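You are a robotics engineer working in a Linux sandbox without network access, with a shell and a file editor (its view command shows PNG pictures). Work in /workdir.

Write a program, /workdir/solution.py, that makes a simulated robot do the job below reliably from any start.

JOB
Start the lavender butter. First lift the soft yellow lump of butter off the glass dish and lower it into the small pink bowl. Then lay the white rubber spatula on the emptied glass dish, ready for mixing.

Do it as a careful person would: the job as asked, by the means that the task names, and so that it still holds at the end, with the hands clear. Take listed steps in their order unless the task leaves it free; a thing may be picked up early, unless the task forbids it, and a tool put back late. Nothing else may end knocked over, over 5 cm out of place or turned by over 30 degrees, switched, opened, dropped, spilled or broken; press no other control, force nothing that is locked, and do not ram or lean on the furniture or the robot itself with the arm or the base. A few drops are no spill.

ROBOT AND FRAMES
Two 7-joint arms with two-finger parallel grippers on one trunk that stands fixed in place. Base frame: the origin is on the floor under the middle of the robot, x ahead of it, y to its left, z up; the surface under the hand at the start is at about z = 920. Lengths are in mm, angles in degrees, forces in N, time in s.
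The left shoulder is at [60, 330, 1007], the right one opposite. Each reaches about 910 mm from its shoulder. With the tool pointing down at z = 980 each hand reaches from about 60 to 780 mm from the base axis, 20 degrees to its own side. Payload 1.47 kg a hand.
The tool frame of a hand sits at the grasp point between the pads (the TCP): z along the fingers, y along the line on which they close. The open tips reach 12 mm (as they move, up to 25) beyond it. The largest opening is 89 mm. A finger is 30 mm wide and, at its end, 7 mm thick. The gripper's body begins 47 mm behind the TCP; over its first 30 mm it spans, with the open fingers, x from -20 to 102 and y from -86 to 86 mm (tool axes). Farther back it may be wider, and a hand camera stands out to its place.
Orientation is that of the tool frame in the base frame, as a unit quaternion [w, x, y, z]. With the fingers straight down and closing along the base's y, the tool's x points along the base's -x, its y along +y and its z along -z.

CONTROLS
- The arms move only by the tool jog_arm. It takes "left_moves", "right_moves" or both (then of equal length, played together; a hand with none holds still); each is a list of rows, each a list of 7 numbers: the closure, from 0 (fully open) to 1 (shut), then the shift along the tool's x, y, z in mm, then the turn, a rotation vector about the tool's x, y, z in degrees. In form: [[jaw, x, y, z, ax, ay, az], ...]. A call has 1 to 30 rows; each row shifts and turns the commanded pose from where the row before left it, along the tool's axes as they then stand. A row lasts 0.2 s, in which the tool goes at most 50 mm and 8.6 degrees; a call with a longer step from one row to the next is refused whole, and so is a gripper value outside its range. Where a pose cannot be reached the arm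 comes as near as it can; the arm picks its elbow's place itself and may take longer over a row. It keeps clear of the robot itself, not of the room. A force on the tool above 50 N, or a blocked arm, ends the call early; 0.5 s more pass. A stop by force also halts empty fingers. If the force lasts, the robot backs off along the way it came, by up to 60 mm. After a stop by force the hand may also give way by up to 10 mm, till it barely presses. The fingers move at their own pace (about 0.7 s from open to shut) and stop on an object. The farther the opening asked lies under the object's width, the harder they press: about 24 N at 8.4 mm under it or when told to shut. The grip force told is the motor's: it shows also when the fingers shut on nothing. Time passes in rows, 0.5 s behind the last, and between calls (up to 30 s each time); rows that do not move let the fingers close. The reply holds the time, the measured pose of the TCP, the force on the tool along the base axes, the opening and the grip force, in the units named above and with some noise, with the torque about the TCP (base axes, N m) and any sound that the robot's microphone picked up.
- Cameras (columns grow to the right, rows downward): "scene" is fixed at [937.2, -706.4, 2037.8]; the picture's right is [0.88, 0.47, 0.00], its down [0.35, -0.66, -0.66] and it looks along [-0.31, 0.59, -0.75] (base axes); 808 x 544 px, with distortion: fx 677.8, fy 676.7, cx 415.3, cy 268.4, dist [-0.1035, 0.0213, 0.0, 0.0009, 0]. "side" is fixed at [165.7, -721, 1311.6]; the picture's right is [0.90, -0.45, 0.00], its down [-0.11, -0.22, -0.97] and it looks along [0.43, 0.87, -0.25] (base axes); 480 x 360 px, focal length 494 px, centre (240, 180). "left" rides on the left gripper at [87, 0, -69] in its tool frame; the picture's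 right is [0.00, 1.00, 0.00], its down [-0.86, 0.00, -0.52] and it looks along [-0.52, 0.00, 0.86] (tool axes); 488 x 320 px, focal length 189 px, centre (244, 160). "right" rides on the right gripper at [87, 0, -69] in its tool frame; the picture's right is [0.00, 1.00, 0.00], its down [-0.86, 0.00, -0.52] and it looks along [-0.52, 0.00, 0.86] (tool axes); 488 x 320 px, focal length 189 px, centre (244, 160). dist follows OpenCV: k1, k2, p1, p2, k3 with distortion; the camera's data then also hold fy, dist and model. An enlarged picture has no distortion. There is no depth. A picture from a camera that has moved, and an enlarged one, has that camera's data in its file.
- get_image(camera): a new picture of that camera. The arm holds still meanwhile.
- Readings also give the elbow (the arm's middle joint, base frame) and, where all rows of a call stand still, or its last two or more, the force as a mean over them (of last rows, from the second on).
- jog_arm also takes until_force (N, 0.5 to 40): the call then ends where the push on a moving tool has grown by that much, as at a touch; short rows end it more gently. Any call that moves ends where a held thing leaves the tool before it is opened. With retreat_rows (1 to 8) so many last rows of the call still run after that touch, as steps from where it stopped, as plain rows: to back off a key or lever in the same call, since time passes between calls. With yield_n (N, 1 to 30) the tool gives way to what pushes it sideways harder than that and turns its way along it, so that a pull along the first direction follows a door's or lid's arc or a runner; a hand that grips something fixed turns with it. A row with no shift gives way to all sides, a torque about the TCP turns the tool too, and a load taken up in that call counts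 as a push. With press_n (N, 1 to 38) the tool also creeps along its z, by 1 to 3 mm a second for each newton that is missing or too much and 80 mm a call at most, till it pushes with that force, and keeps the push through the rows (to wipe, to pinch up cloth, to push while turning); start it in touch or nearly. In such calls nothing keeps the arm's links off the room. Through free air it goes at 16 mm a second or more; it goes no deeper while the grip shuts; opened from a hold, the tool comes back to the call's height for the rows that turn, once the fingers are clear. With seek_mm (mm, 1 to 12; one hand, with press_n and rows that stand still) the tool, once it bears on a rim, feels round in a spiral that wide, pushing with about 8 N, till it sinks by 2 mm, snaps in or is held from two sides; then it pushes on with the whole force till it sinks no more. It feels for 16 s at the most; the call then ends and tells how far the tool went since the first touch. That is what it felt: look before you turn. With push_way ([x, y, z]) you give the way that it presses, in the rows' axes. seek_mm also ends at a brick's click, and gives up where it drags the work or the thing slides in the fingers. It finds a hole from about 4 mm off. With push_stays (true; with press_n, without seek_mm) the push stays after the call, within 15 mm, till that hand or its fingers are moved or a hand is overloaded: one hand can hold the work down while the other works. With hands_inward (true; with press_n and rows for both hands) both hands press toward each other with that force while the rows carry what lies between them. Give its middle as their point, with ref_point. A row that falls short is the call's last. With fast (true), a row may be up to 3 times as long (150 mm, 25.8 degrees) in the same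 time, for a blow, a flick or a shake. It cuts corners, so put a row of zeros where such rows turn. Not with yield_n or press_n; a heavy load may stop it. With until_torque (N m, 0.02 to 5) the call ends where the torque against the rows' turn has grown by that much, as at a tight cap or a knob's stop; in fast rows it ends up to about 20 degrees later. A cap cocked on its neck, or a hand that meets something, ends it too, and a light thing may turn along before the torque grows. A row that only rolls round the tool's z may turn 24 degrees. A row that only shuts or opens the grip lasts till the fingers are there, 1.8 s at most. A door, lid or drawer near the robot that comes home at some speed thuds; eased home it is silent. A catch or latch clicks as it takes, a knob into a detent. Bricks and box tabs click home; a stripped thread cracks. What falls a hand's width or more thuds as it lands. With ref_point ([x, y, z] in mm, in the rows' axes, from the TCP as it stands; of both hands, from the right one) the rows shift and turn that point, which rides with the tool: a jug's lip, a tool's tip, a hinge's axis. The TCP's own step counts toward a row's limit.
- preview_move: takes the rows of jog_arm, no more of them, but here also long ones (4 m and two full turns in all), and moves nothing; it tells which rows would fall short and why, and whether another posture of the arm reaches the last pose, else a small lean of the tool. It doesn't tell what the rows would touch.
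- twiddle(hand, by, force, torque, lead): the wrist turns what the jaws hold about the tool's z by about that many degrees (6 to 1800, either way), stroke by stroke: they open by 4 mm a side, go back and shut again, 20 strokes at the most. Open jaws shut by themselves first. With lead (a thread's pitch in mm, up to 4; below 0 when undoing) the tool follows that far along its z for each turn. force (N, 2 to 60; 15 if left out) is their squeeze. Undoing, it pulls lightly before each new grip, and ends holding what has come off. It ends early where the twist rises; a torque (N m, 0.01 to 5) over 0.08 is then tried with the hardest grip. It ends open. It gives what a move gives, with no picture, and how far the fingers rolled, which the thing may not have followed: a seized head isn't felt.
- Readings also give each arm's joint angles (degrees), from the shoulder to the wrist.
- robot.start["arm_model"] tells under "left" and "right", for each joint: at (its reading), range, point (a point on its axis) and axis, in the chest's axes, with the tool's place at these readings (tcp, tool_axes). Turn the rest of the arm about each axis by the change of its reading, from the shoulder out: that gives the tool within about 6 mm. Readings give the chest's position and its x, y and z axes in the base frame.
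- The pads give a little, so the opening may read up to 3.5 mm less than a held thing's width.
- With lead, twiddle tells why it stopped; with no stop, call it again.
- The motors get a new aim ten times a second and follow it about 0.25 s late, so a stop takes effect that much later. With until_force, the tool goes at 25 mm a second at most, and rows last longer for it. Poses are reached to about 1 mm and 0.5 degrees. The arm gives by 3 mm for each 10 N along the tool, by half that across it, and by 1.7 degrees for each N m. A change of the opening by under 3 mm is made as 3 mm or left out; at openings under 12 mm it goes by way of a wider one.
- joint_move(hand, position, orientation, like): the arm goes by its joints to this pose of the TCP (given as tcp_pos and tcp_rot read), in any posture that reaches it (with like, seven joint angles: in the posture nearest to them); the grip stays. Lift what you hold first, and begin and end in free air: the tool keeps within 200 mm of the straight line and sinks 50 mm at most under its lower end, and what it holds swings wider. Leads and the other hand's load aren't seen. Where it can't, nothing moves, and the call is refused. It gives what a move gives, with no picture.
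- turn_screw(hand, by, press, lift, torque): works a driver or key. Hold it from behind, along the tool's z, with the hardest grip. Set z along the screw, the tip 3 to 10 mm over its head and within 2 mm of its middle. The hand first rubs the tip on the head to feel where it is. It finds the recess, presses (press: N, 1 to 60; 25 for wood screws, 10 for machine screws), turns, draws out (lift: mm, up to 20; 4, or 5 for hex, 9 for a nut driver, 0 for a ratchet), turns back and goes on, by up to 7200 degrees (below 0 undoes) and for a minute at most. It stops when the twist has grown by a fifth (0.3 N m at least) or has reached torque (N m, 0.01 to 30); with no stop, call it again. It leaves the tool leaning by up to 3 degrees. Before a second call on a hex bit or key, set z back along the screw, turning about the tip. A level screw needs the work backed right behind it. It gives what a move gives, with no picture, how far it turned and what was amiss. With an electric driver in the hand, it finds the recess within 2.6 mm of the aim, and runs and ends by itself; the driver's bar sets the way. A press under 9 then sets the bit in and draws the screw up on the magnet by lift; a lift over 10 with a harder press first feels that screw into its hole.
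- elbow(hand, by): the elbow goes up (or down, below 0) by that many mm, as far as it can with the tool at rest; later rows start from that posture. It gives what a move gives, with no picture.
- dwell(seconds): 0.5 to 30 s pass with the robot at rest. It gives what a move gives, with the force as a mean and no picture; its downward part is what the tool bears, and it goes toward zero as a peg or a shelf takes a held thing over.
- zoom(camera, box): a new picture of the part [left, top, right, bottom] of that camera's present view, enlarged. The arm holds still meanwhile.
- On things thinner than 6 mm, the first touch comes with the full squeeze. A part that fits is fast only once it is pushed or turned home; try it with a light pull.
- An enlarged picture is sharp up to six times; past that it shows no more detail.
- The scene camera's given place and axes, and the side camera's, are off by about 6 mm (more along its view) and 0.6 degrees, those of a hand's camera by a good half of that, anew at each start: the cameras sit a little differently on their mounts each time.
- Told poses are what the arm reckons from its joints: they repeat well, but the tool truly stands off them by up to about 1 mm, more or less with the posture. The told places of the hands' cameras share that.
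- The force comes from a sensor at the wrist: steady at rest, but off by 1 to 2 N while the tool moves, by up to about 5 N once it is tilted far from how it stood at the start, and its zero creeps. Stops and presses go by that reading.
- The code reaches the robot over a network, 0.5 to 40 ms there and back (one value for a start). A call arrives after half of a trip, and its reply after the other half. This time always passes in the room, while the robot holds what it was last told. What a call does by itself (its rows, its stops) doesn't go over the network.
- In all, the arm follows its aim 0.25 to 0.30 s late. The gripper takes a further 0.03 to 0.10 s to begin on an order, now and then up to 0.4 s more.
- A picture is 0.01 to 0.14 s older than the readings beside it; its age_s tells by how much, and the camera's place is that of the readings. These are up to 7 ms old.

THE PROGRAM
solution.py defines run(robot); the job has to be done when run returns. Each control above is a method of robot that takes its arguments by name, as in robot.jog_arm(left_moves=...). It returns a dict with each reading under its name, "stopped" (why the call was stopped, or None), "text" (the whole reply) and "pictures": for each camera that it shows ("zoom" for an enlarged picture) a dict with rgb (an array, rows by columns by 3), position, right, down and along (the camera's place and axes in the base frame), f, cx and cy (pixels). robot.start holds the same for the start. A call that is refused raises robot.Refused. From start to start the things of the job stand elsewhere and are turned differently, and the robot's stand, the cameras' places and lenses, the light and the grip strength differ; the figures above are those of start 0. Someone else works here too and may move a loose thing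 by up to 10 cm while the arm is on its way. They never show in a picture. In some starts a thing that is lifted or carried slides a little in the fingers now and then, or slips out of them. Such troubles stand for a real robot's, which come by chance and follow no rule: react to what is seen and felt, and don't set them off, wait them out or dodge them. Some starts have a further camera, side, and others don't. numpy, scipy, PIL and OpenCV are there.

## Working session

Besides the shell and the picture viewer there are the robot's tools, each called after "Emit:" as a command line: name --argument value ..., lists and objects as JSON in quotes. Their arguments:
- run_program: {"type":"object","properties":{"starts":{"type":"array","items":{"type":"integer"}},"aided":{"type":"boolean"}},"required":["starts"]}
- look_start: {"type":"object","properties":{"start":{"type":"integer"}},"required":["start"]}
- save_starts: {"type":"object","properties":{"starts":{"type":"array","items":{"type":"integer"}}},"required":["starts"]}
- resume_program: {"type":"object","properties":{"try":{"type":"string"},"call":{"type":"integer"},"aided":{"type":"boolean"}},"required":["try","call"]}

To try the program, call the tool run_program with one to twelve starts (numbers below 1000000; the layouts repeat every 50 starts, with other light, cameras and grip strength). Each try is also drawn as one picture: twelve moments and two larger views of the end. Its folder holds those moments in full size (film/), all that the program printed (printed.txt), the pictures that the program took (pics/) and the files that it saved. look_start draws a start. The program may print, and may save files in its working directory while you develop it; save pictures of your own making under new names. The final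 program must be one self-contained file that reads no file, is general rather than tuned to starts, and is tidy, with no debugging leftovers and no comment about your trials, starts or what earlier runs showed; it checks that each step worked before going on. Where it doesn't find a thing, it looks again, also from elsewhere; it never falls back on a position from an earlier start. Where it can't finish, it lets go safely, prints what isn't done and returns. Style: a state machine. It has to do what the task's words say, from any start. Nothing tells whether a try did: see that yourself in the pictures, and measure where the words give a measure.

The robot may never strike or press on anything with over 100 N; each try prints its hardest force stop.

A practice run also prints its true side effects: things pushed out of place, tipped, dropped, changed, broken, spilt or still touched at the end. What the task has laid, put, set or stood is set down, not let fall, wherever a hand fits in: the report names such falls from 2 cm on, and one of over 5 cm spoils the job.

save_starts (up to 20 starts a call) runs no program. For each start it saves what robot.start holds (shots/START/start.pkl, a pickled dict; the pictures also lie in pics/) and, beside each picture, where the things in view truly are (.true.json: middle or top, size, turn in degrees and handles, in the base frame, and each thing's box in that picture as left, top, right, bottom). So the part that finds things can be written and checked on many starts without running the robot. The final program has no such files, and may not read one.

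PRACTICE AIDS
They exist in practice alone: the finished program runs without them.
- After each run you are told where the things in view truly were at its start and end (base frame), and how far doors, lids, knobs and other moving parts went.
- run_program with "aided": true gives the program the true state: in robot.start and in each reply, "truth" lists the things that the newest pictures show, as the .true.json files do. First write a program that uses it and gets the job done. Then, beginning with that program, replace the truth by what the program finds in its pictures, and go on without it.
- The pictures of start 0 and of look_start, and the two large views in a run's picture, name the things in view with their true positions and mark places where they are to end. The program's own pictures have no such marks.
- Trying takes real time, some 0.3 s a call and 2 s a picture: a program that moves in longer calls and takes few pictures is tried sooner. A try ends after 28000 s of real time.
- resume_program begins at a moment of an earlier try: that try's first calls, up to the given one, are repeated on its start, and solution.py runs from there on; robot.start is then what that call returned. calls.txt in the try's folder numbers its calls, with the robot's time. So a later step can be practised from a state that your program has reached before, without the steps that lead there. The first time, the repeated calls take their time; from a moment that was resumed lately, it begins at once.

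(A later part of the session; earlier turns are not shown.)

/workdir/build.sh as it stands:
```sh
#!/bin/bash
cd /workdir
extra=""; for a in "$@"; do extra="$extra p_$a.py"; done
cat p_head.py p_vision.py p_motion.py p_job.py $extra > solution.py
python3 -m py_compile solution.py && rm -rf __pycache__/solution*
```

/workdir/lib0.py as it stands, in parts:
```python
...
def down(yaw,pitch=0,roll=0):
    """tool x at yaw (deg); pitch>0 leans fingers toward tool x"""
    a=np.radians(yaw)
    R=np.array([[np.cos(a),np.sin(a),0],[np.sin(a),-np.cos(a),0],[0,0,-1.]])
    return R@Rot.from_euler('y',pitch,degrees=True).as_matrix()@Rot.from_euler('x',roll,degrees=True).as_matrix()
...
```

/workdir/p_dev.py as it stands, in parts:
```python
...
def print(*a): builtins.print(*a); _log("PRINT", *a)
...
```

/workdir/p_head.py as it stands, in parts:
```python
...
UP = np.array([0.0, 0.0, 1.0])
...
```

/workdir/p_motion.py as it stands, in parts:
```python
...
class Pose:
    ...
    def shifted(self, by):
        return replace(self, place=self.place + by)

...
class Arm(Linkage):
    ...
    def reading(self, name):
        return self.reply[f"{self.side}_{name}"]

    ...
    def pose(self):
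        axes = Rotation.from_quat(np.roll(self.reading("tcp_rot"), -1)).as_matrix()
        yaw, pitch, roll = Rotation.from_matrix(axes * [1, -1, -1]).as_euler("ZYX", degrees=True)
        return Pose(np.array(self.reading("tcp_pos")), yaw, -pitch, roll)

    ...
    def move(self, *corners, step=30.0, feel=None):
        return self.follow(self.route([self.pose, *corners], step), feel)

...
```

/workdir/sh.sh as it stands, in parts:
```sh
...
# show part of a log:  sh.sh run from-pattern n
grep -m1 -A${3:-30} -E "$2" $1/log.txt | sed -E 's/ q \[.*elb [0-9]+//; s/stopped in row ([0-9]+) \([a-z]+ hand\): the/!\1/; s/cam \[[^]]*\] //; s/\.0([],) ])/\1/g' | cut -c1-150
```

```bash
cd /workdir; sed -n 290,530p p_job.py; cat p_dev.py p_near.py
```

```text
            onward = min((plan.cost + (not arm.reaches(plan.hover)) for plan in self.bowl_places(arm)
                          if arm.reaches(plan.pose.shifted(12 * UP))), default=None)
            if onward is None:
                continue
            for flip, skew, pitch in itertools.product((0, 180), range(-75, 91, 15), range(0, 51, 10)):
                opening = BUTTER_OPENING + abs(skew) / 6
                pose = touching(foot, butter.yaw + flip + skew, pitch, opening)
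                hover = pose.backed_off(60).shifted(20 * UP)
                sight = hover.locate(CAMERA) - butter.place
                at_rim_height = butter.place + sight * (BOWL_RIM - butter.place[2]) / sight[2]
                hidden = apart(at_rim_height, self.seen["bowl"].place) < BOWL_RADIUS
                yield Plan(arm, pose, hover, opening, onward + pitch / 10 + abs(skew) / 12 + 3 * hidden, avoid)

    def spatula_grips(self):
        """Grips near the balance point, leaning as little as the reach allows, and strokes that draw it nearer.

        A skewed grip swings the spatula round, so it is shunned by the dish. One that leans on the dish's rim
        may also be taken at that height.
        """
        spatula = self.seen["spatula"]
        foot, way = spatula.place - 5 * UP, heading(spatula.yaw)
        from_dish = min(apart(foot + along * way, self.seen["dish"].place) for along in range(-95, 96, 10))
        avoid = ("bowl",) if from_dish < 70 else tuple(WALLS)
        feet = [(foot, 0)] + [(at(foot, DISH_RIM), 15)] * bool(from_dish < 100 and foot[2] > BOARD + 8)
        room_to_draw = min(apart(foot, self.seen[name].place) for name in WALLS) > 200
        for arm, flip, skew, pitch in itertools.product(self.arms, (0, 180), (0, -12, 12, -24, 24), range(0, 56, 5)):
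            yaw, cost = spatula.yaw + flip + skew, pitch / 20 + abs(skew) / (12 if from_dish > 120 else 2)
            for (along, opening, extra), (base, penalty) in itertools.product(SPATULA_GRIPS, feet):
                opening += abs(skew) / 2
                pose = touching(base + along * way, yaw, pitch, opening)
                blade_hidden = not flip and along < -30
                yield Plan(arm, pose, pose.backed_off(75), opening, cost + extra + penalty + 2.5 * blade_hidden,
                           avoid, along)
            outward = heading(yaw + 90)
            if room_to_draw and outward @ heading(bearing(foot - arm.shoulder)) > 0.7:
                for (along, opening, beyond, extra), length in itertools.product(SPATULA_HOOKS, (110, 70)):
                    pose = touching(foot + along * way + beyond * outward, yaw + 90, pitch, opening)
                    yield Plan(arm, pose, pose.backed_off(75), opening, cost + extra + (110 - length) / 20, avoid,
                               stroke=-length * outward)

    def dish_places(self, arm):
        """Across the rim, level as it was taken, with the middle over the dish's middle."""
        load = arm.load
        for yaw in [arm.pose.yaw, *range(0, 360, 10)]:
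            axes = Pose(load.origin.place, yaw, load.origin.pitch).axes
            pose = Pose(at(self.seen["dish"].place, DISH_RIM) - axes @ load.middle, yaw, load.origin.pitch)
            sideways = abs(np.sin(np.radians(arm.wrist_turn(pose))))
            yield Plan(arm, pose, pose.shifted(28 * UP), 35.0, sideways * pose.pitch / 20, ("bowl",))

    def gaps(self, balls, avoid):
        """From each of the balls to the nearest tall thing or wall of a vessel."""
        distances = self.obstacles.query(balls[..., :3], distance_upper_bound=100)[0]
        for name in self.seen.keys() & avoid:
            off_axis = np.linalg.norm(balls[..., :2] - self.seen[name].place[:2], axis=-1)
            for radius, z in WALLS[name]:
                distances = np.minimum(distances, np.hypot(np.maximum(off_axis - radius, 0), balls[..., 2] - z))
        return distances - balls[..., 3]

    def room_for_hand(self, plan, pose):
        return self.gaps(plan.arm.hand(pose, plan.opening), plan.avoid).min()

    def room_along(self, arm, poses, opening, avoid):
        """The least gap between the arm and the things round it at each pose, or None if it cannot follow them."""
        balls = arm.sweep(poses, opening)
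        return None if balls is None else np.minimum(self.gaps(balls, avoid).min(1), MARGIN)

    def best_route(self, arm, goal, opening, avoid, onward=()):
        """The route to the goal on a low level with room enough, and the cost of it and of going onward."""
        start, best = arm.pose, (np.inf, None)
        rest = arm.route([goal, *onward])
        for rise in range(0, 200, 20):
            level = max(start.place[2], goal.place[2]) + rise
            route = arm.route([start, start.at_height(level), goal.at_height(level), goal], 20.0 if arm.load else 30.0)
            room = self.room_along(arm, route + rest, opening, avoid)
            if room is None:
                break
            on_the_way, at_work = room[:len(route)].min(), room[len(route):].min()
            if on_the_way > min(room[0] - 3, LEAST_ROOM) and at_work > LEAST_ROOM:
                cost = tightness(on_the_way) + tightness(at_work) + rise / 60
                best = min(best, (cost, route), key=lambda option: option[0])
            if at_work <= LEAST_ROOM or on_the_way > min(room[0], at_work) - 3:
                break
        return best

    def choose(self, plans):
        """The best plan in reach, counting the way there and how tight the quarters are."""
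        prospects = []
        for plan in plans:
            arm = plan.arm
            if not arm.reaches(plan.pose.shifted(12 * UP)):
                continue
            room, now = self.room_for_hand(plan, plan.pose), arm.pose
            if room <= LEAST_ROOM:
                continue
            plan.hover = arm.within_reach(plan.hover)
            plan.cost += apart(now.place, plan.hover.place) / 400
            plan.cost += abs(arm.wrist_turn(plan.pose) - arm.wrist_turn(now)) / 150
            if not arm.load:
                plan.cost += 2 * sum(plan.pose.close_to(tried, 20.0, 20.0) for tried in self.poses_tried)
            prospects.append((plan.cost + tightness(room), plan))
        best, least = None, np.inf
        for cost_at_best, plan in sorted(prospects, key=lambda prospect: prospect[0]):
            if cost_at_best >= least:
                break
            cost = plan.cost + self.best_route(plan.arm, plan.hover, plan.opening, plan.avoid, plan.corners())[0]
            if cost < least:
                best, least = plan, cost
        return best

    def way_out(self, vessels):
        """The level shift that brings the load out from under the rims of these vessels."""
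        balls, shift = np.array(self.arm.load.balls), np.zeros(3)
        for name in vessels:
            middle = self.seen[name].place
            nearest = min(self.arm.pose.locate(balls[:, :3]), key=lambda centre: apart(centre, middle))
            overlap = OUTER_RADII[name] + 10 + balls[0, 3] - apart(nearest, middle)
            shift += max(overlap, 0.0) * heading(bearing(nearest - middle))
        return shift

    # Moving.

    def park(self):
        for arm in self.arms:
            arm.park()

    def travel(self, arm, goal, avoid=tuple(WALLS)):
        for other in self.arms:
            if other is not arm:
                other.park()
        self.arm, goal = arm, arm.within_reach(goal)
        route = self.best_route(arm, goal, arm.reading("width"), avoid)[1]
        if route is None:
            raise Setback(f"the {arm.side} arm has no clear way")
        arm.follow(route)
        if not arm.pose.close_to(goal, 15.0, 6.0):
            raise Setback(f"the {arm.side} arm fell short")

    def approach(self, make_plans, name):
        """Hovers by a thing and looks, until two looks in a row agree and the hand needs no more than a nudge.

        The more looks it has taken, the less it asks, so that it does not waver between two ways for long.
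        """
        at_rest = False
        for looks in range(9):
            plan = self.choose(make_plans())
            if plan is None and not self.arm.load:
                self.notice_closely(name, [self.look_down(self.seen[name].place)])
                plan, at_rest = self.choose(make_plans()), False
            if plan is None:
                raise Setback(f"there is no safe way to the {name}")
            if at_rest and plan.arm is self.arm and plan.arm.pose.close_to(plan.hover, 30.0, 20.0):
                return plan
            if not plan.arm.load:
                plan.arm.opening = OPEN
            self.travel(plan.arm, plan.hover, plan.avoid)
            if at_rest and looks > 3:
                return plan
            before = self.seen[name].place
            self.look_again(name)
            at_rest = looks > 0 and apart(before, self.seen[name].place) < 3 * (looks + 1)
        raise Setback(f"the {name} does not stay in one place")

    def feel_down(self, plan):
        """Sinks onto what lies under the pose and tells how much higher than planned that is."""
        arm, pose = plan.arm, plan.pose
        if arm.load:
            arm.move(pose.at_height(arm.pose.place[2]), step=15.0)
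        else:
            arm.opening = plan.opening
            arm.move(plan.hover)
        just_above = pose.shifted(12 * UP)
        if not arm.move(just_above, step=5.0, feel=TOUCH + 1.5) and not arm.pose.close_to(just_above, 10.0, 6.0):
            raise Setback(f"the {arm.side} arm fell short")
        for _ in range(2):
            if not arm.move(arm.pose.at_height(pose.place[2] - 40), step=3.0, feel=TOUCH):
                raise Setback("there is nothing under the hand")
            if arm.pose.place[2] < pose.place[2] + 4:
                break
        return arm.pose.place[2] - pose.place[2]

    def land(self, plan, name):
        """Comes down to a thing. If the touch or a last look is amiss, it rises and looks; False if it has moved."""
        arm, aimed_at = plan.arm, self.seen[name]
        self.poses_tried.append(plan.pose)
        if abs(self.feel_down(plan)) < 7:
            glimpse = FINDERS[name](self.picture(arm.side), aimed_at.place, NEARBY)
            if not glimpse or apart(glimpse.place, aimed_at.place) < 22:
                return True
        arm.move(arm.pose.shifted(12 * UP), plan.hover, step=15.0)
        self.look_again(name)
        if apart(self.seen[name].place, aimed_at.place) > 10:
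            return False
        too_high = self.feel_down(plan)
        if too_high > (5 if self.room_for_hand(plan, arm.pose) < 8 else 35):
            raise Setback(f"something is in the way to the {name}")
        return True

    def make_ready_to_close(self, plan, width):
        """Rises by as much as the fingertips will swing forward in closing to that width."""
        arm = plan.arm
        swing = fingertip(width) - fingertip(plan.opening)
        arm.move(arm.pose.shifted((swing * np.cos(np.radians(plan.pose.pitch)) + 1.0) * UP))
        return arm

    def pinch_handle(self, plan):
        """Shuts on the handle; if the fingers pass over it, as from the board's edge, they sink and try again."""
        arm = self.make_ready_to_close(plan, 10.0)
        arm.set_opening(0.0)
        if not arm.holds():
            arm.set_opening(28.0)
            if arm.move(arm.pose.shifted(-9 * UP), step=3.0, feel=TOUCH):
                arm.move(arm.pose.shifted(UP))
            arm.set_opening(0.0)
        if not arm.holds():
            raise Setback("the fingers closed on no spatula")
        if arm.reading("width") > WIDEST_HANDLE:
            raise Setback("the fingers closed on more than the spatula's handle")
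        return arm

    def draw_nearer(self, plan):
        """The far finger of the open hand slides the spatula toward the robot."""
        arm = plan.arm
        arm.move(arm.pose.shifted(2.5 * UP))
        arm.move(arm.pose.shifted(plan.stroke), step=10.0)
        arm.move(arm.pose.shifted(-0.05 * plan.stroke + 40 * UP))
        self.seen["spatula"].place += 0.6 * plan.stroke

    def let_go(self):
        """Opens wider and wider while rising, as the inside of the bowl widens, so that nothing comes up again."""
        arm, load = self.arm, self.arm.load
        arm.load = None
        self.seen[load.name].place = arm.pose.locate(load.middle) + 5 * UP
        for _ in range(3):
            arm.set_opening(arm.reading("width") + 17, rows=2)
            arm.move(arm.pose.shifted(14 * UP), step=7.0)


def run(robot):
    Job(robot).run()


# ---- development only
import builtins, time
_LOG = open("log.txt", "w")
def _log(*a): builtins.print(*a, file=_LOG, flush=True)
def print(*a): builtins.print(*a); _log("PRINT", *a)
class _Spy:
    def __init__(s, robot):
        s.r = robot; s.start = robot.start; s.Refused = robot.Refused; s.n = 0; s.truth = {}; s.note(robot.start)
    def note(s, r):
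        for t in r.get("truth") or []:
            if "centre" in t and t["name"] in ("butter lump", "rubber spatula", "glass dish", "small bowl", "jar cap", "teaspoon", "dish towel"):
                old = s.truth.get(t["name"])
                if old is None or np.linalg.norm(np.subtract(old["centre"], t["centre"])) > 2.5 or abs(wrap(old.get("yaw", 0) - t.get("yaw", 0))) > 2:
                    _log("   TRUE", t["name"], t["centre"], t.get("yaw"), t.get("tilt"), t.get("foot_top_z", t.get("top_z")))
                    s.truth[t["name"]] = t
    def __getattr__(s, name):
        def call(**k):
            r = getattr(s.r, name)(**k); s.n += 1
            side = "left" if "left_moves" in k or k.get("hand") == "left" else "right"
            if name in ("jog_arm", "elbow", "dwell", "joint_move"):
                R = Rotation.from_quat(np.roll(r[side + "_tcp_rot"], -1)).as_matrix()
                e = Rotation.from_matrix(R * [1, -1, -1]).as_euler("ZYX", degrees=True) * [1, -1, 1]
                rows = k.get(side + "_moves", [[0]])
                _log(f"{s.n} t{r['t']:.1f} {name[:3]} {side[0]} n{len(rows)} f{k.get('until_force', '')} ask{(1 - rows[-1][0]) * 89:.0f}", r[side + "_tcp_pos"], e.round(1).tolist(),
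                     "w", r[side + "_width"], r[side + "_finger_force"], "F", r[side + "_force"], "q", np.round(r[side + "_joint angles"]).astype(int).tolist(),
                     "elb", round(r[side + "_elbow"][2]), (r["stopped"] or "")[:40])
            else:
                _log(s.n, name, k if name != "preview_move" else r["text"][:200])
            s.note(r)
            return r
        return call
def _spy_finder(name, f):
    def g(picture, near, within):
        r = f(picture, near, within)
        _log("   find", name, "cam", picture["position"].round().tolist(), within, r and (r.place.round(1).tolist(), round(float(r.yaw), 1), round(r.score, 2)))
        return r
    return g
for _n in FINDERS: FINDERS[_n] = _spy_finder(_n, FINDERS[_n])
_choose = Job.choose
def _spy_choose(self, plans):
    t0 = time.time(); p = _choose(self, plans)
    if p:
        c, route = self.best_route(p.arm, p.hover, p.opening, p.avoid, p.corners())
        room = self.room_along(p.arm, route + p.arm.route([p.hover, *p.corners()]), p.opening, p.avoid)
        _log("   plan", p.arm.side, p.pose.place.round().tolist(), round(wrap(p.pose.yaw)), round(p.pose.pitch), "open", p.opening, "along", p.along, "DRAW%d" % np.linalg.norm(p.stroke) if p.stroke is not None else "", "cost", round(p.cost, 1), round(c, 1),
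             "room", round(room[:len(route)].min()), round(room[len(route):].min()), "top", round(max(q.place[2] for q in route)), "stretch", round(p.arm.stretch(p.pose)), "cpu", round(time.time() - t0, 1))
    return p
Job.choose = _spy_choose
_fd = Job.feel_down
def _spy_fd(self, plan):
    r = _fd(self, plan); _log("   felt", plan.arm.load and plan.arm.load.name, round(r, 1), "pitch", round(plan.pose.pitch)); return r
Job.feel_down = _spy_fd
_tif = tilt_in_fingers
def tilt_in_fingers(*a):
    r = _tif(*a); _log('   tilt', r); return r
def run(robot):
    job = Job(_Spy(robot)); job.run(); _log("END", job.to_do)

# ---- development only: lets the load fall once, just short of its vessel
_jog = Arm.jog
_rng = np.random.default_rng()
_at = {"butter": _rng.uniform(75, 125), "spatula": _rng.uniform(70, 170)}
_jobs = []
_init = Job.__init__
def _keep(self, robot): _init(self, robot); _jobs.append(self)
Job.__init__ = _keep
def _drop_jog(self, rows, **options):
    if self.load and _at[self.load.name] > 0:
        goal = _jobs[0].seen[{"butter": "bowl", "spatula": "dish"}[self.load.name]].place
        place, axes = self.pose.place.copy(), self.pose.axes
        for i, r in enumerate(rows):
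            place = place + axes @ np.array(r[1:4]); axes = axes @ Rotation.from_rotvec(np.radians(r[4:])).as_matrix()
            if apart(place, goal) < _at[self.load.name]:
                _log("DROP", self.load.name, "at", round(apart(place, goal)))
                _at[self.load.name] = 0
                jaw = rows[0][0]
                rows = list(rows[:i + 1]) + [[1 - (self.reading("width") + 14) / OPEN, 0, 0, 0, 0, 0, 0]] * 3 + [[jaw, 0, 0, 0, 0, 0, 0]] * 4
                break
    return _jog(self, rows[:30], **options)
Arm.jog = _drop_jog
```

```bash
cd /workdir; grep -l DRAW runs/02[0-5]_*/log.txt 2>/dev/null; echo; grep -A14 DRAW runs/025_start322/log.txt | cut -c1-200 | tail -40; cat vw.sh
```

```text
runs/020_start158/log.txt
runs/021_start208/log.txt
runs/022_start208/log.txt
runs/023_start258/log.txt
runs/023_start261/log.txt
runs/024_start251/log.txt
runs/024_start262/log.txt
runs/024_start264/log.txt
runs/024_start268/log.txt
runs/024_start273/log.txt
runs/025_start320/log.txt
runs/025_start322/log.txt

7 get_image {'camera': 'left'}
   find spatula cam [822.0, 136.0, 1113.0] 140.0 ([855.0, 160.0, 929.0], 308.0, 0.96)
   plan left [876.0, 159.0, 951.0] 26 55 open 24 along 0.0 DRAW110 cost 8.8 0.0 room 35 35 top 1002 stretch 624 cpu 0.7
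8 t23.8 jog l n2 f ask89 [820.7, 132.2, 994.0] [25.7, 55.0, 0.2] w 88.8 0.1 F [0.4, -0.1, -0.1] q [20, 43, 3, 68, -64, 45, 86] elb 1185 
9 get_image {'camera': 'left'}
   find spatula cam [815.0, 128.0, 1106.0] 140.0 ([856.2, 158.8, 929.0], 308.0, 0.93)
   plan left [877.0, 158.0, 951.0] 26 55 open 24 along 0.0 DRAW110 cost 8.8 0.0 room 35 35 top 994 stretch 626 cpu 0.7
10 t26.6 jog l n1 f ask24 [821.1, 130.9, 993.4] [25.7, 55.0, 0.2] w 23.6 0.0 F [0.3, 0.1, 0.0] q [20, 43, 3, 68, -64, 45, 86] elb 1184 
11 t29.9 jog l n14 f4.0 ask24 [877.2, 158.7, 962.0] [26.5, 55.1, 0.0] w 23.6 0.0 F [0.4, -0.1, -0.2] q [17, 58, 4, 48, -60, 45, 78] elb 1116 
12 t31.7 jog l n18 f2.5 ask24 [877.1, 158.3, 950.1] [26.3, 55.0, -0.0] w 23.6 0.1 F [0.7, -0.2, 0.7] q [17, 59, 3, 49, -60, 44, 80] elb 1113 stopped in row 6 (left hand): the force 
   felt None -0.5 pitch 55
13 get_image {'camera': 'left'}
   find spatula cam [871.0, 155.0, 1062.0] 140.0 ([856.2, 160.0, 929.0], 307.0, 0.69)
14 t39.2 jog l n1 f ask24 [877.6, 158.4, 952.4] [26.3, 55.0, -0.0] w 23.6 0.2 F [0.5, -0.1, -0.1] q [17, 59, 3, 49, -60, 44, 79] elb 1113 
15 t41.9 jog l n11 f ask24 [777.6, 110.3, 953.3] [26.0, 55.2, 0.3] w 23.6 0.1 F [1.5, 0.6, 2.3] q [26, 39, -1, 80, -68, 43, 97] elb 1202 
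   TRUE rubber spatula [772.0, 126.0, 928.0] -71.0 4 [921.0, 935.0]
16 t42.9 jog l n2 f ask24 [782.6, 113.9, 992.4] [26.2, 54.9, 0.2] w 23.6 0.1 F [0.4, 0.2, -0.6] q [25, 37, 0, 78, -65, 45, 92] elb 1210 
   plan left [848.0, 127.0, 948.0] 26 45 open 70 along 0.0 DRAW110 cost 6.3 0.0 room 35 35 top 1001 stretch 628 cpu 1.1
17 t45.2 jog l n3 f ask89 [800.1, 103.0, 1001.2] [26.2, 44.7, -0.4] w 88.8 0.0 F [0.1, 0.0, 0.0] q [20, 44, 7, 62, -50, 53, 74] elb 1182 
18 get_image {'camera': 'left'}
   find spatula cam [812.0, 109.0, 1112.0] 140.0 ([769.4, 122.3, 929.0], 289.0, 0.97)
   plan left [819.0, 113.0, 948.0] 19 35 open 70 along 0.0 DRAW109 cost 4.9 0.0 room 35 35 top 1009 stretch 620 cpu 0.7
19 t48.4 jog l n3 f ask89 [777.8, 99.4, 1009.7] [18.7, 35.5, 0.0] w 88.8 0.1 F [0.2, 0.1, 0.1] q [15, 40, 14, 65, -41, 54, 60] elb 1199 
20 get_image {'camera': 'left'}
   find spatula cam [807.0, 108.0, 1117.0] 140.0 ([769.4, 123.6, 929.0], 289.0, 0.96)
   plan left [819.0, 114.0, 948.0] 19 35 open 70 along 0.0 DRAW109 cost 4.8 0.0 room 35 35 top 1010 stretch 619 cpu 0.7
21 t51.6 jog l n1 f ask70 [778.6, 100.3, 1008.9] [19.4, 34.8, -0.1] w 69.6 0.0 F [0.3, 0.1, 0.0] q [15, 40, 14, 64, -40, 55, 60] elb 1197 
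22 t54.7 jog l n13 f4.0 ask70 [819.1, 114.6, 959.4] [18.9, 35.0, 0.2] w 69.6 0.1 F [0.4, -0.1, -0.1] q [15, 51, 12, 54, -40, 53, 58] elb 1150 
23 t56.5 jog l n18 f2.5 ask70 [819.1, 114.2, 947.5] [18.9, 34.9, 0.1] w 69.6 0.1 F [0.0, 0.3, 0.6] q [15, 52, 12, 55, -40, 52, 58] elb 1148 stopped in row 6 (left hand): the force 
   felt None -0.2 pitch 35
24 get_image {'camera': 'left'}
   find spatula cam [849.0, 124.0, 1054.0] 140.0 None
25 t62.5 jog l n1 f ask70 [819.3, 113.9, 950.1] [18.9, 35.0, 0.2] w 69.6 0.0 F [0.4, 0.0, -0.2] q [15, 52, 12, 55, -40, 52, 58] elb 1149 
26 t65.2 jog l n11 f ask70 [715.6, 78.8, 949.7] [18.7, 35.0, 0.3] w 69.6 0.0 F [0.8, -0.1, 0.9] q [18, 32, 11, 87, -45, 45, 73] elb 1230 
   TRUE rubber spatula [692.0, 108.0, 928.0] -92.0 1 [922.0, 934.0]
27 t66.2 jog l n2 f ask70 [720.6, 80.8, 989.2] [18.7, 35.0, 0.3] w 69.6 0.1 F [0.1, 0.1, -0.1] q [18, 30, 12, 83, -42, 49, 68] elb 1235 
   plan left [711.0, 90.0, 948.0] -71 5 open 50.0 along 12  cost 0.9 1.5 room 35 21 top 1023 stretch 632 cpu 0.7
28 t70.8 jog l n17 f ask89 [690.8, 102.4, 1022.1] [-71.3, 5.2, 0.2] w 88.8 0.0 F [-0.1, 0.0, -0.3] q [3, 46, 34, 47, -21, 88, -44] elb 1178 
29 get_image {'camera': 'left'}
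   find spatula cam [717.0, 26.0, 1100.0] 140.0 ([690.8, 109.6, 929.0], 268.0, 0.98)
#!/bin/bash
# vw.sh run from-pattern n : compact log without pictures
sed -n "/$2/,\$p" $1/log.txt | grep -vE "get_image| zoom " | sed -E 's/ q \[.*elb [0-9]+//; s/stopped in row ([0-9]+) \([a-z]+ hand\): the/!\1/; s/cam \[[^]]*\] //; s/\.0([],) ])/\1/g; s/ F \[[^]]*\]//; s/\.[0-9]([],])/\1/g' | cut -c1-140 | head -${3:-40}
```

```bash
cd /workdir; cp p_job.py bak/p_job_$(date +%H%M).py; python3 - <<'E'
s=open('p_job.py').read()
old='''        """The far finger of the open hand slides the spatula toward the robot."""
        arm = plan.arm
        arm.move(arm.pose.shifted(2.5 * UP))
        arm.move(arm.pose.shifted(plan.stroke), step=10.0)
'''
new='''        """The far finger slides the spatula toward the robot, and eases off wherever it starts to bear down."""
        arm = plan.arm
        arm.move(arm.pose.shifted(2.5 * UP))
        unloaded = arm.reading("force")[2]
        for _ in range(4):
            bears_down = arm.reading("force")[2] > unloaded + 1.5
            arm.move(arm.pose.shifted(plan.stroke / 4 + bears_down * UP), step=10.0)
'''
assert old in s
open('p_job.py','w').write(s.replace(old,new))
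E
./build.sh dev
```

```text
(no output)
```

Emit:
run_program --starts '[372,358,373,364]' --aided true

```text
start 372: the program ran to its end; ended at 168 s after 101 calls; force stops 0; side effects: none; picture: runs/026_start372/film.png
truly, at the start (base frame, mm): butter lump middle [486.0, -26.0, 938.0]; pink bowl top [516.0, 220.0, 927.0], turned 90.0 degrees; rubber spatula middle [857.0, 164.0, 928.0], turned -53.0 degrees; glass dish middle [485.0, -24.0, 935.0], turned 76.0 degrees; jar cap middle [575.0, -209.0, 1032.0], turned 117.0 degrees; lavender sprig middle [473.0, -212.0, 924.0], turned -176.0 degrees; lavender jar middle [575.0, -209.0, 976.0], turned 117.0 degrees; teaspoon middle [375.0, 67.0, 928.0], turned -83.0 degrees; dish towel middle [499.0, -304.0, 938.0], its own corners [[574.0, -267.0, 934.0], [573.0, -338.0, 927.0], [592.0, -337.0, 939.0], [604.0, -289.0, 926.0]], 20% lying open; small bowl middle [516.0, 220.0, 957.0], turned 90.0 degrees
truly, at the end (base frame, mm): butter lump middle [513.0, 223.0, 942.0]; pink bowl top [516.0, 221.0, 927.0], turned 90.0 degrees; rubber spatula middle [486.0, -23.0, 953.0], turned -140.0 degrees; glass dish middle [485.0, -24.0, 935.0], turned 76.0 degrees; corn cob middle [478.0, 498.0, 1077.0], turned -90.0 degrees; corn cob middle [554.0, 526.0, 1076.0], turned 90.0 degrees; grill plate middle [592.0, 528.0, 1048.0], turned 90.0 degrees; chicken drumstick middle [629.0, 447.0, 1066.0]; chicken thigh middle [652.0, 618.0, 1066.0]; electric grill middle [592.0, 528.0, 980.0], turned 90.0 degrees; chicken thigh middle [702.0, 441.0, 1065.0]; dish towel middle [499.0, -304.0, 938.0], its own corners [[574.0, -267.0, 934.0], [573.0, -338.0, 927.0], [592.0, -337.0, 939.0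], [604.0, -289.0, 926.0]], 20% lying open; chicken drumstick middle [709.0, 552.0, 1066.0]; jar cap middle [575.0, -209.0, 1032.0], turned 117.0 degrees; small bowl middle [516.0, 221.0, 957.0], turned 90.0 degrees; large mug middle [676.0, -360.0, 982.0], turned -54.0 degrees

start 358: the program ran to its end; ended at 155 s after 100 calls; force stops 0; side effects: none; picture: runs/026_start358/film.png
truly, at the start (base frame, mm): butter lump middle [515.0, -99.0, 938.0]; pink bowl top [520.0, 154.0, 927.0], turned -167.0 degrees; rubber spatula middle [804.0, 46.0, 928.0], turned 97.0 degrees; glass dish middle [514.0, -97.0, 935.0], turned 90.0 degrees; small bowl middle [520.0, 154.0, 957.0], turned -167.0 degrees; teaspoon middle [375.0, 17.0, 928.0], turned -83.0 degrees; jar cap middle [575.0, -259.0, 1032.0], turned 117.0 degrees; lavender sprig middle [473.0, -262.0, 924.0], turned -176.0 degrees; lavender jar middle [575.0, -259.0, 976.0], turned 117.0 degrees; corn cob middle [478.0, 448.0, 1077.0], turned -90.0 degrees; chicken drumstick middle [629.0, 397.0, 1066.0]; dish towel middle [499.0, -354.0, 938.0], its own corners [[574.0, -317.0, 934.0], [573.0, -388.0, 927.0], [592.0, -387.0, 939.0], [604.0, -339.0, 926.0]], 20% lying open; corn cob middle [554.0, 476.0, 1076.0], turned 90.0 degrees; grill plate middle [592.0, 478.0, 1048.0], turned 90.0 degrees; chicken thigh middle [702.0, 391.0, 1065.0]
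truly, at the end (base frame, mm): butter lump middle [511.0, 165.0, 946.0]; pink bowl top [519.0, 153.0, 927.0], turned -167.0 degrees; rubber spatula middle [509.0, -107.0, 953.0], turned 30.0 degrees; glass dish middle [515.0, -96.0, 935.0], turned 90.0 degrees; corn cob middle [478.0, 448.0, 1077.0], turned -90.0 degrees; corn cob middle [554.0, 476.0, 1076.0], turned 90.0 degrees; grill plate middle [592.0, 478.0, 1048.0], turned 90.0 degrees; chicken drumstick middle [629.0, 397.0, 1066.0]; chicken thigh middle [652.0, 568.0, 1066.0]; jar cap middle [575.0, -259.0, 1032.0], turned 117.0 degrees; dish towel middle [499.0, -354.0, 938.0], its own corners [[574.0, -317.0, 934.0], [573.0, -388.0, 927.0], [592.0, -387.0, 939.0], [604.0, -339.0, 926.0]], 20% lying open; electric grill middle [592.0, 478.0, 980.0], turned 90.0 degrees; chicken drumstick middle [709.0, 502.0, 1066.0]; chicken thigh middle [702.0, 391.0, 1065.0]; lavender sprig middle [473.0, -262.0, 924.0], turned -176.0 degrees; lavender jar middle [575.0, -259.0, 976.0], turned 117.0 degrees

start 373: the program ran to its end; ended at 117 s after 76 calls; force stops 0; side effects: none; picture: runs/026_start373/film.png
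truly, at the start (base frame, mm): butter lump middle [499.0, -66.0, 938.0]; pink bowl top [514.0, 162.0, 927.0], turned -62.0 degrees; rubber spatula middle [784.0, -37.0, 928.0], turned -114.0 degrees; glass dish middle [500.0, -68.0, 935.0], turned -90.0 degrees; jar cap middle [575.0, -259.0, 1032.0], turned 117.0 degrees; small bowl middle [514.0, 162.0, 957.0], turned -62.0 degrees; teaspoon middle [375.0, 17.0, 928.0], turned -83.0 degrees; lavender sprig middle [473.0, -262.0, 924.0], turned -176.0 degrees; corn cob middle [478.0, 448.0, 1077.0], turned -90.0 degrees; lavender jar middle [575.0, -259.0, 976.0], turned 117.0 degrees; dish towel middle [499.0, -354.0, 938.0], its own corners [[574.0, -317.0, 934.0], [573.0, -388.0, 927.0], [592.0, -387.0, 939.0], [604.0, -340.0, 926.0]], 20% lying open; corn cob middle [554.0, 476.0, 1076.0], turned 90.0 degrees; chicken drumstick middle [629.0, 396.0, 1066.0]; grill plate middle [592.0, 478.0, 1048.0], turned 90.0 degrees; chicken thigh middle [702.0, 391.0, 1065.0]
truly, at the end (base frame, mm): butter lump middle [517.0, 151.0, 944.0]; pink bowl top [514.0, 162.0, 927.0], turned -62.0 degrees; rubber spatula middle [500.0, -67.0, 953.0], turned -150.0 degrees; glass dish middle [500.0, -68.0, 935.0], turned -90.0 degrees; corn cob middle [478.0, 448.0, 1077.0], turned -90.0 degrees; corn cob middle [554.0, 476.0, 1076.0], turned 90.0 degrees; grill plate middle [592.0, 478.0, 1048.0], turned 90.0 degrees; chicken drumstick middle [629.0, 396.0, 1066.0]; chicken thigh middle [653.0, 568.0, 1066.0]; jar cap middle [575.0, -259.0, 1032.0], turned 117.0 degrees; dish towel middle [499.0, -354.0, 938.0], its own corners [[574.0, -317.0, 934.0], [573.0, -388.0, 927.0], [592.0, -387.0, 939.0], [604.0, -340.0, 926.0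]], 20% lying open; electric grill middle [592.0, 478.0, 980.0], turned 90.0 degrees; chicken drumstick middle [709.0, 502.0, 1066.0]; chicken thigh middle [702.0, 391.0, 1065.0]; lavender sprig middle [473.0, -262.0, 924.0], turned -176.0 degrees; lavender jar middle [575.0, -259.0, 976.0], turned 117.0 degrees

start 364: the program ran to its end; ended at 140 s after 86 calls; force stops 0; side effects: none; picture: runs/026_start364/film.png
truly, at the start (base frame, mm): butter lump middle [486.0, -76.0, 938.0]; pink bowl top [512.0, 178.0, 927.0], turned 160.0 degrees; rubber spatula middle [863.0, 43.0, 928.0], turned 110.0 degrees; glass dish middle [485.0, -74.0, 935.0], turned 76.0 degrees; jar cap middle [575.0, -259.0, 1032.0], turned 117.0 degrees; teaspoon middle [375.0, 17.0, 928.0], turned -83.0 degrees; lavender sprig middle [473.0, -262.0, 924.0], turned -176.0 degrees; lavender jar middle [575.0, -259.0, 976.0], turned 117.0 degrees; dish towel middle [499.0, -354.0, 938.0], its own corners [[574.0, -317.0, 934.0], [573.0, -388.0, 927.0], [592.0, -387.0, 939.0], [604.0, -339.0, 926.0]], 20% lying open; small bowl middle [512.0, 178.0, 957.0], turned 160.0 degrees; corn cob middle [478.0, 448.0, 1077.0], turned -90.0 degrees
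truly, at the end (base frame, mm): butter lump middle [510.0, 179.0, 942.0]; pink bowl top [513.0, 176.0, 927.0], turned 162.0 degrees; rubber spatula middle [487.0, -78.0, 953.0], turned 140.0 degrees; glass dish middle [486.0, -75.0, 935.0], turned 76.0 degrees; corn cob middle [478.0, 448.0, 1077.0], turned -90.0 degrees; corn cob middle [554.0, 476.0, 1076.0], turned 90.0 degrees; grill plate middle [592.0, 478.0, 1048.0], turned 90.0 degrees; chicken drumstick middle [629.0, 397.0, 1066.0]; chicken thigh middle [652.0, 568.0, 1066.0]; jar cap middle [575.0, -259.0, 1032.0], turned 117.0 degrees; dish towel middle [499.0, -354.0, 938.0], its own corners [[574.0, -317.0, 934.0], [573.0, -388.0, 927.0], [592.0, -387.0, 939.0], [604.0, -339.0, 926.0]], 20% lying open; electric grill middle [592.0, 478.0, 980.0], turned 90.0 degrees; chicken drumstick middle [709.0, 502.0, 1066.0]; chicken thigh middle [702.0, 391.0, 1065.0]; lavender sprig middle [473.0, -262.0, 924.0], turned -176.0 degrees; lavender jar middle [575.0, -259.0, 976.0], turned 117.0 degrees
```

```bash
cd /workdir; for s in 372 358 373 364; do echo == $s; grep -E "PRINT|DRAW|tilt|board" runs/026_start$s/log.txt | cut -c1-120; grep -E "jog . n3 f ask(24|70)" runs/026_start$s/log.txt | sed -E 's/ q \[.*//' ; done; ls runs/026_start372
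```

```text
== 372
   plan left [883.0, 169.0, 951.0] 25 55 open 24 along 0.0 DRAW110 cost 10.5 0.3 room 35 29 top 1280 stretch 626 cpu 1.2
   plan left [881.0, 164.0, 951.0] 25 55 open 24 along 0.0 DRAW110 cost 8.8 0.0 room 35 33 top 994 stretch 625 cpu 0.6
   plan left [881.0, 164.0, 951.0] 25 55 open 24 along 0.0 DRAW110 cost 8.8 0.0 room 35 33 top 994 stretch 625 cpu 0.7
   plan left [851.0, 134.0, 948.0] 25 45 open 70 along 0.0 DRAW110 cost 6.3 0.0 room 35 35 top 1001 stretch 627 cpu 1.0
   plan left [827.0, 124.0, 948.0] 19 35 open 70 along 0.0 DRAW109 cost 4.8 0.0 room 35 35 top 1009 stretch 623 cpu 0.6
   plan left [827.0, 121.0, 948.0] 18 35 open 70 along 0.0 DRAW109 cost 4.8 0.0 room 35 35 top 1009 stretch 623 cpu 0.9
   tilt 0
49 t88.3 jog l n3 f ask24 [855.1, 152.8, 954.4] [25.2, 55.2, -0.1] w 24.3 0.4 F [0.9, 0.4, 2.3]
50 t89.5 jog l n3 f ask24 [830.6, 139.9, 954.3] [25.0, 55.0, 0.0] w 24.0 0.1 F [1.0, 0.2, 1.9]
51 t90.7 jog l n3 f ask24 [805.1, 128.6, 954.1] [25.0, 55.0, 0.0] w 24.3 0.1 F [0.4, 0.8, 1.8]
52 t91.9 jog l n3 f ask24 [780.7, 117.0, 953.8] [24.8, 55.1, 0.1] w 24.0 0.0 F [1.1, -0.1, 2.5]
63 t114.7 jog l n3 f ask70 [801.2, 112.6, 950.1] [18.0, 35.3, -0.3] w 70.1 0.1 F [0.0, 0.0, 0.4]
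64 t115.9 jog l n3 f ask70 [775.3, 104.1, 951.3] [17.8, 35.4, -0.3] w 70.1 0.0 F [0.5, -0.3, 1.5]
65 t117.1 jog l n3 f ask70 [748.2, 95.3, 951.0] [18.0, 35.3, -0.3] w 70.1 0.0 F [0.0, 0.1, 0.4]
66 t118.3 jog l n3 f ask70 [722.7, 87.1, 950.7] [17.8, 35.3, -0.2] w 70.1 0.0 F [-0.5, 0.1, 1.0]
== 358
   plan right [827.0, 76.0, 951.0] 7 55 open 24 along 0.0 DRAW109 cost 9.9 0.0 room 35 34 top 1280 stretch 632 cpu 1.4
   plan right [825.0, 65.0, 952.0] 7 50 open 24 along 0.0 DRAW109 cost 7.5 0.1 room 35 31 top 1000 stretch 634 cpu 0.6
   plan right [825.0, 66.0, 952.0] 7 50 open 24 along 0.0 DRAW109 cost 7.5 0.1 room 35 32 top 1001 stretch 635 cpu 0.6
   tilt -6
54 t99.7 jog r n3 f ask24 [798.2, 62.9, 954.4] [7.1, 49.8, -0.5] w 23.7 0.0 F [1.0, -1.6, 2.4]
55 t100.9 jog r n3 f ask24 [769.7, 59.6, 954.2] [7.1, 49.8, -0.4] w 23.7 0.1 F [0.7, -0.5, 2.4]
56 t102.9 jog r n3 f ask24 [743.4, 56.2, 955.6] [7.1, 49.7, -0.4] w 23.7 0.1 F [-0.3, -0.6, 0.5]
57 t104.1 jog r n3 f ask24 [716.6, 52.6, 957.9] [7.2, 50.0, -0.4] w 23.7 0.0 F [1.4, -0.2, 3.4]
== 373
   tilt 0
== 364
   plan left [867.0, 121.0, 951.0] 20 55 open 24 along 0.0 DRAW109 cost 11.6 5.8 room 35 8 top 1280 stretch 618 cpu 0.8
   plan left [862.0, 124.0, 951.0] 20 55 open 24 along 0.0 DRAW109 cost 9.8 3.3 room 35 14 top 994 stretch 612 cpu 0.6
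   plan left [864.0, 124.0, 951.0] 20 55 open 24 along 0.0 DRAW109 cost 9.8 3.7 room 35 13 top 994 stretch 613 cpu 0.5
   plan left [829.0, 53.0, 948.0] 20 45 open 70 along 0.0 DRAW109 cost 5.4 0.0 room 35 35 top 1001 stretch 631 cpu 0.5
   tilt 0
50 t88.6 jog l n3 f ask24 [837.1, 115.5, 952.0] [20.1, 55.1, -0.3] w 23.5 0.1 F [0.1, 0.0, -0.2]
51 t89.8 jog l n3 f ask24 [811.6, 106.9, 951.9] [20.1, 55.1, -0.3] w 23.5 0.0 F [0.2, -0.5, -0.4]
52 t91.0 jog l n3 f ask24 [785.6, 97.7, 952.8] [20.1, 55.1, -0.3] w 23.5 0.0 F [0.0, -0.3, -0.1]
53 t92.2 jog l n3 f ask24 [760.2, 87.9, 952.5] [20.2, 55.0, -0.4] w 23.5 0.0 F [0.7, -0.2, -0.2]
calls.txt
film
film.png
log.txt
pics
printed.txt
solution.py
```

View /workdir/runs/026_start372/film.png

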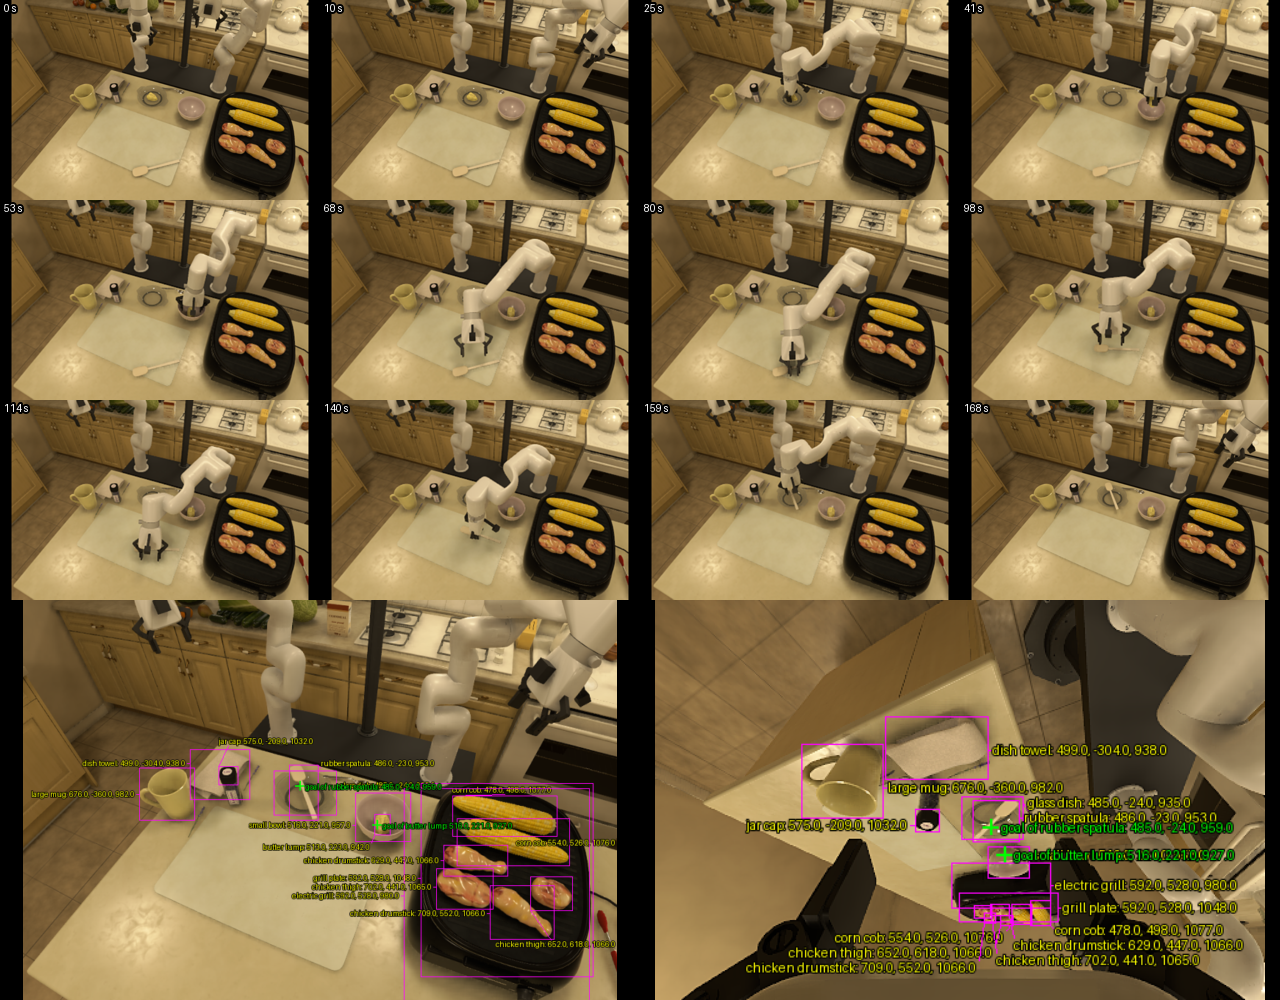

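```bash
cd /workdir; ./build.sh; awk 'length>120{print FILENAME": "FNR": "length}' solution.py; python3 -m pyflakes solution.py 2>&1 | head; python3 -m pycodestyle --max-line-length=120 solution.py 2>&1 | head
python3 - <<'E'
import ast,re
src=open('solution.py').read()
t=ast.parse(src)
names=set()
for n in ast.walk(t):
    if isinstance(n,(ast.FunctionDef,ast.ClassDef)): names.add(n.name)
    elif isinstance(n,ast.Name) and isinstance(n.ctx,ast.Store): names.add(n.id)
    elif isinstance(n,ast.Attribute) and isinstance(n.ctx,ast.Store): names.add(n.attr)
    elif isinstance(n,ast.alias): names.add(n.asname or n.name)
    elif isinstance(n,ast.arg): names.add(n.arg)
print([x for x in sorted(names) if len(re.findall(r'\b'+x+r'\b',src))<2])
print(len(src.splitlines()))
E
grep -nE "open\(|truth|start [0-9]|trial|debug|TODO" solution.py
```

```text
python3.13: No module named pyflakes
python3.13: No module named pycodestyle
[]
1135
```

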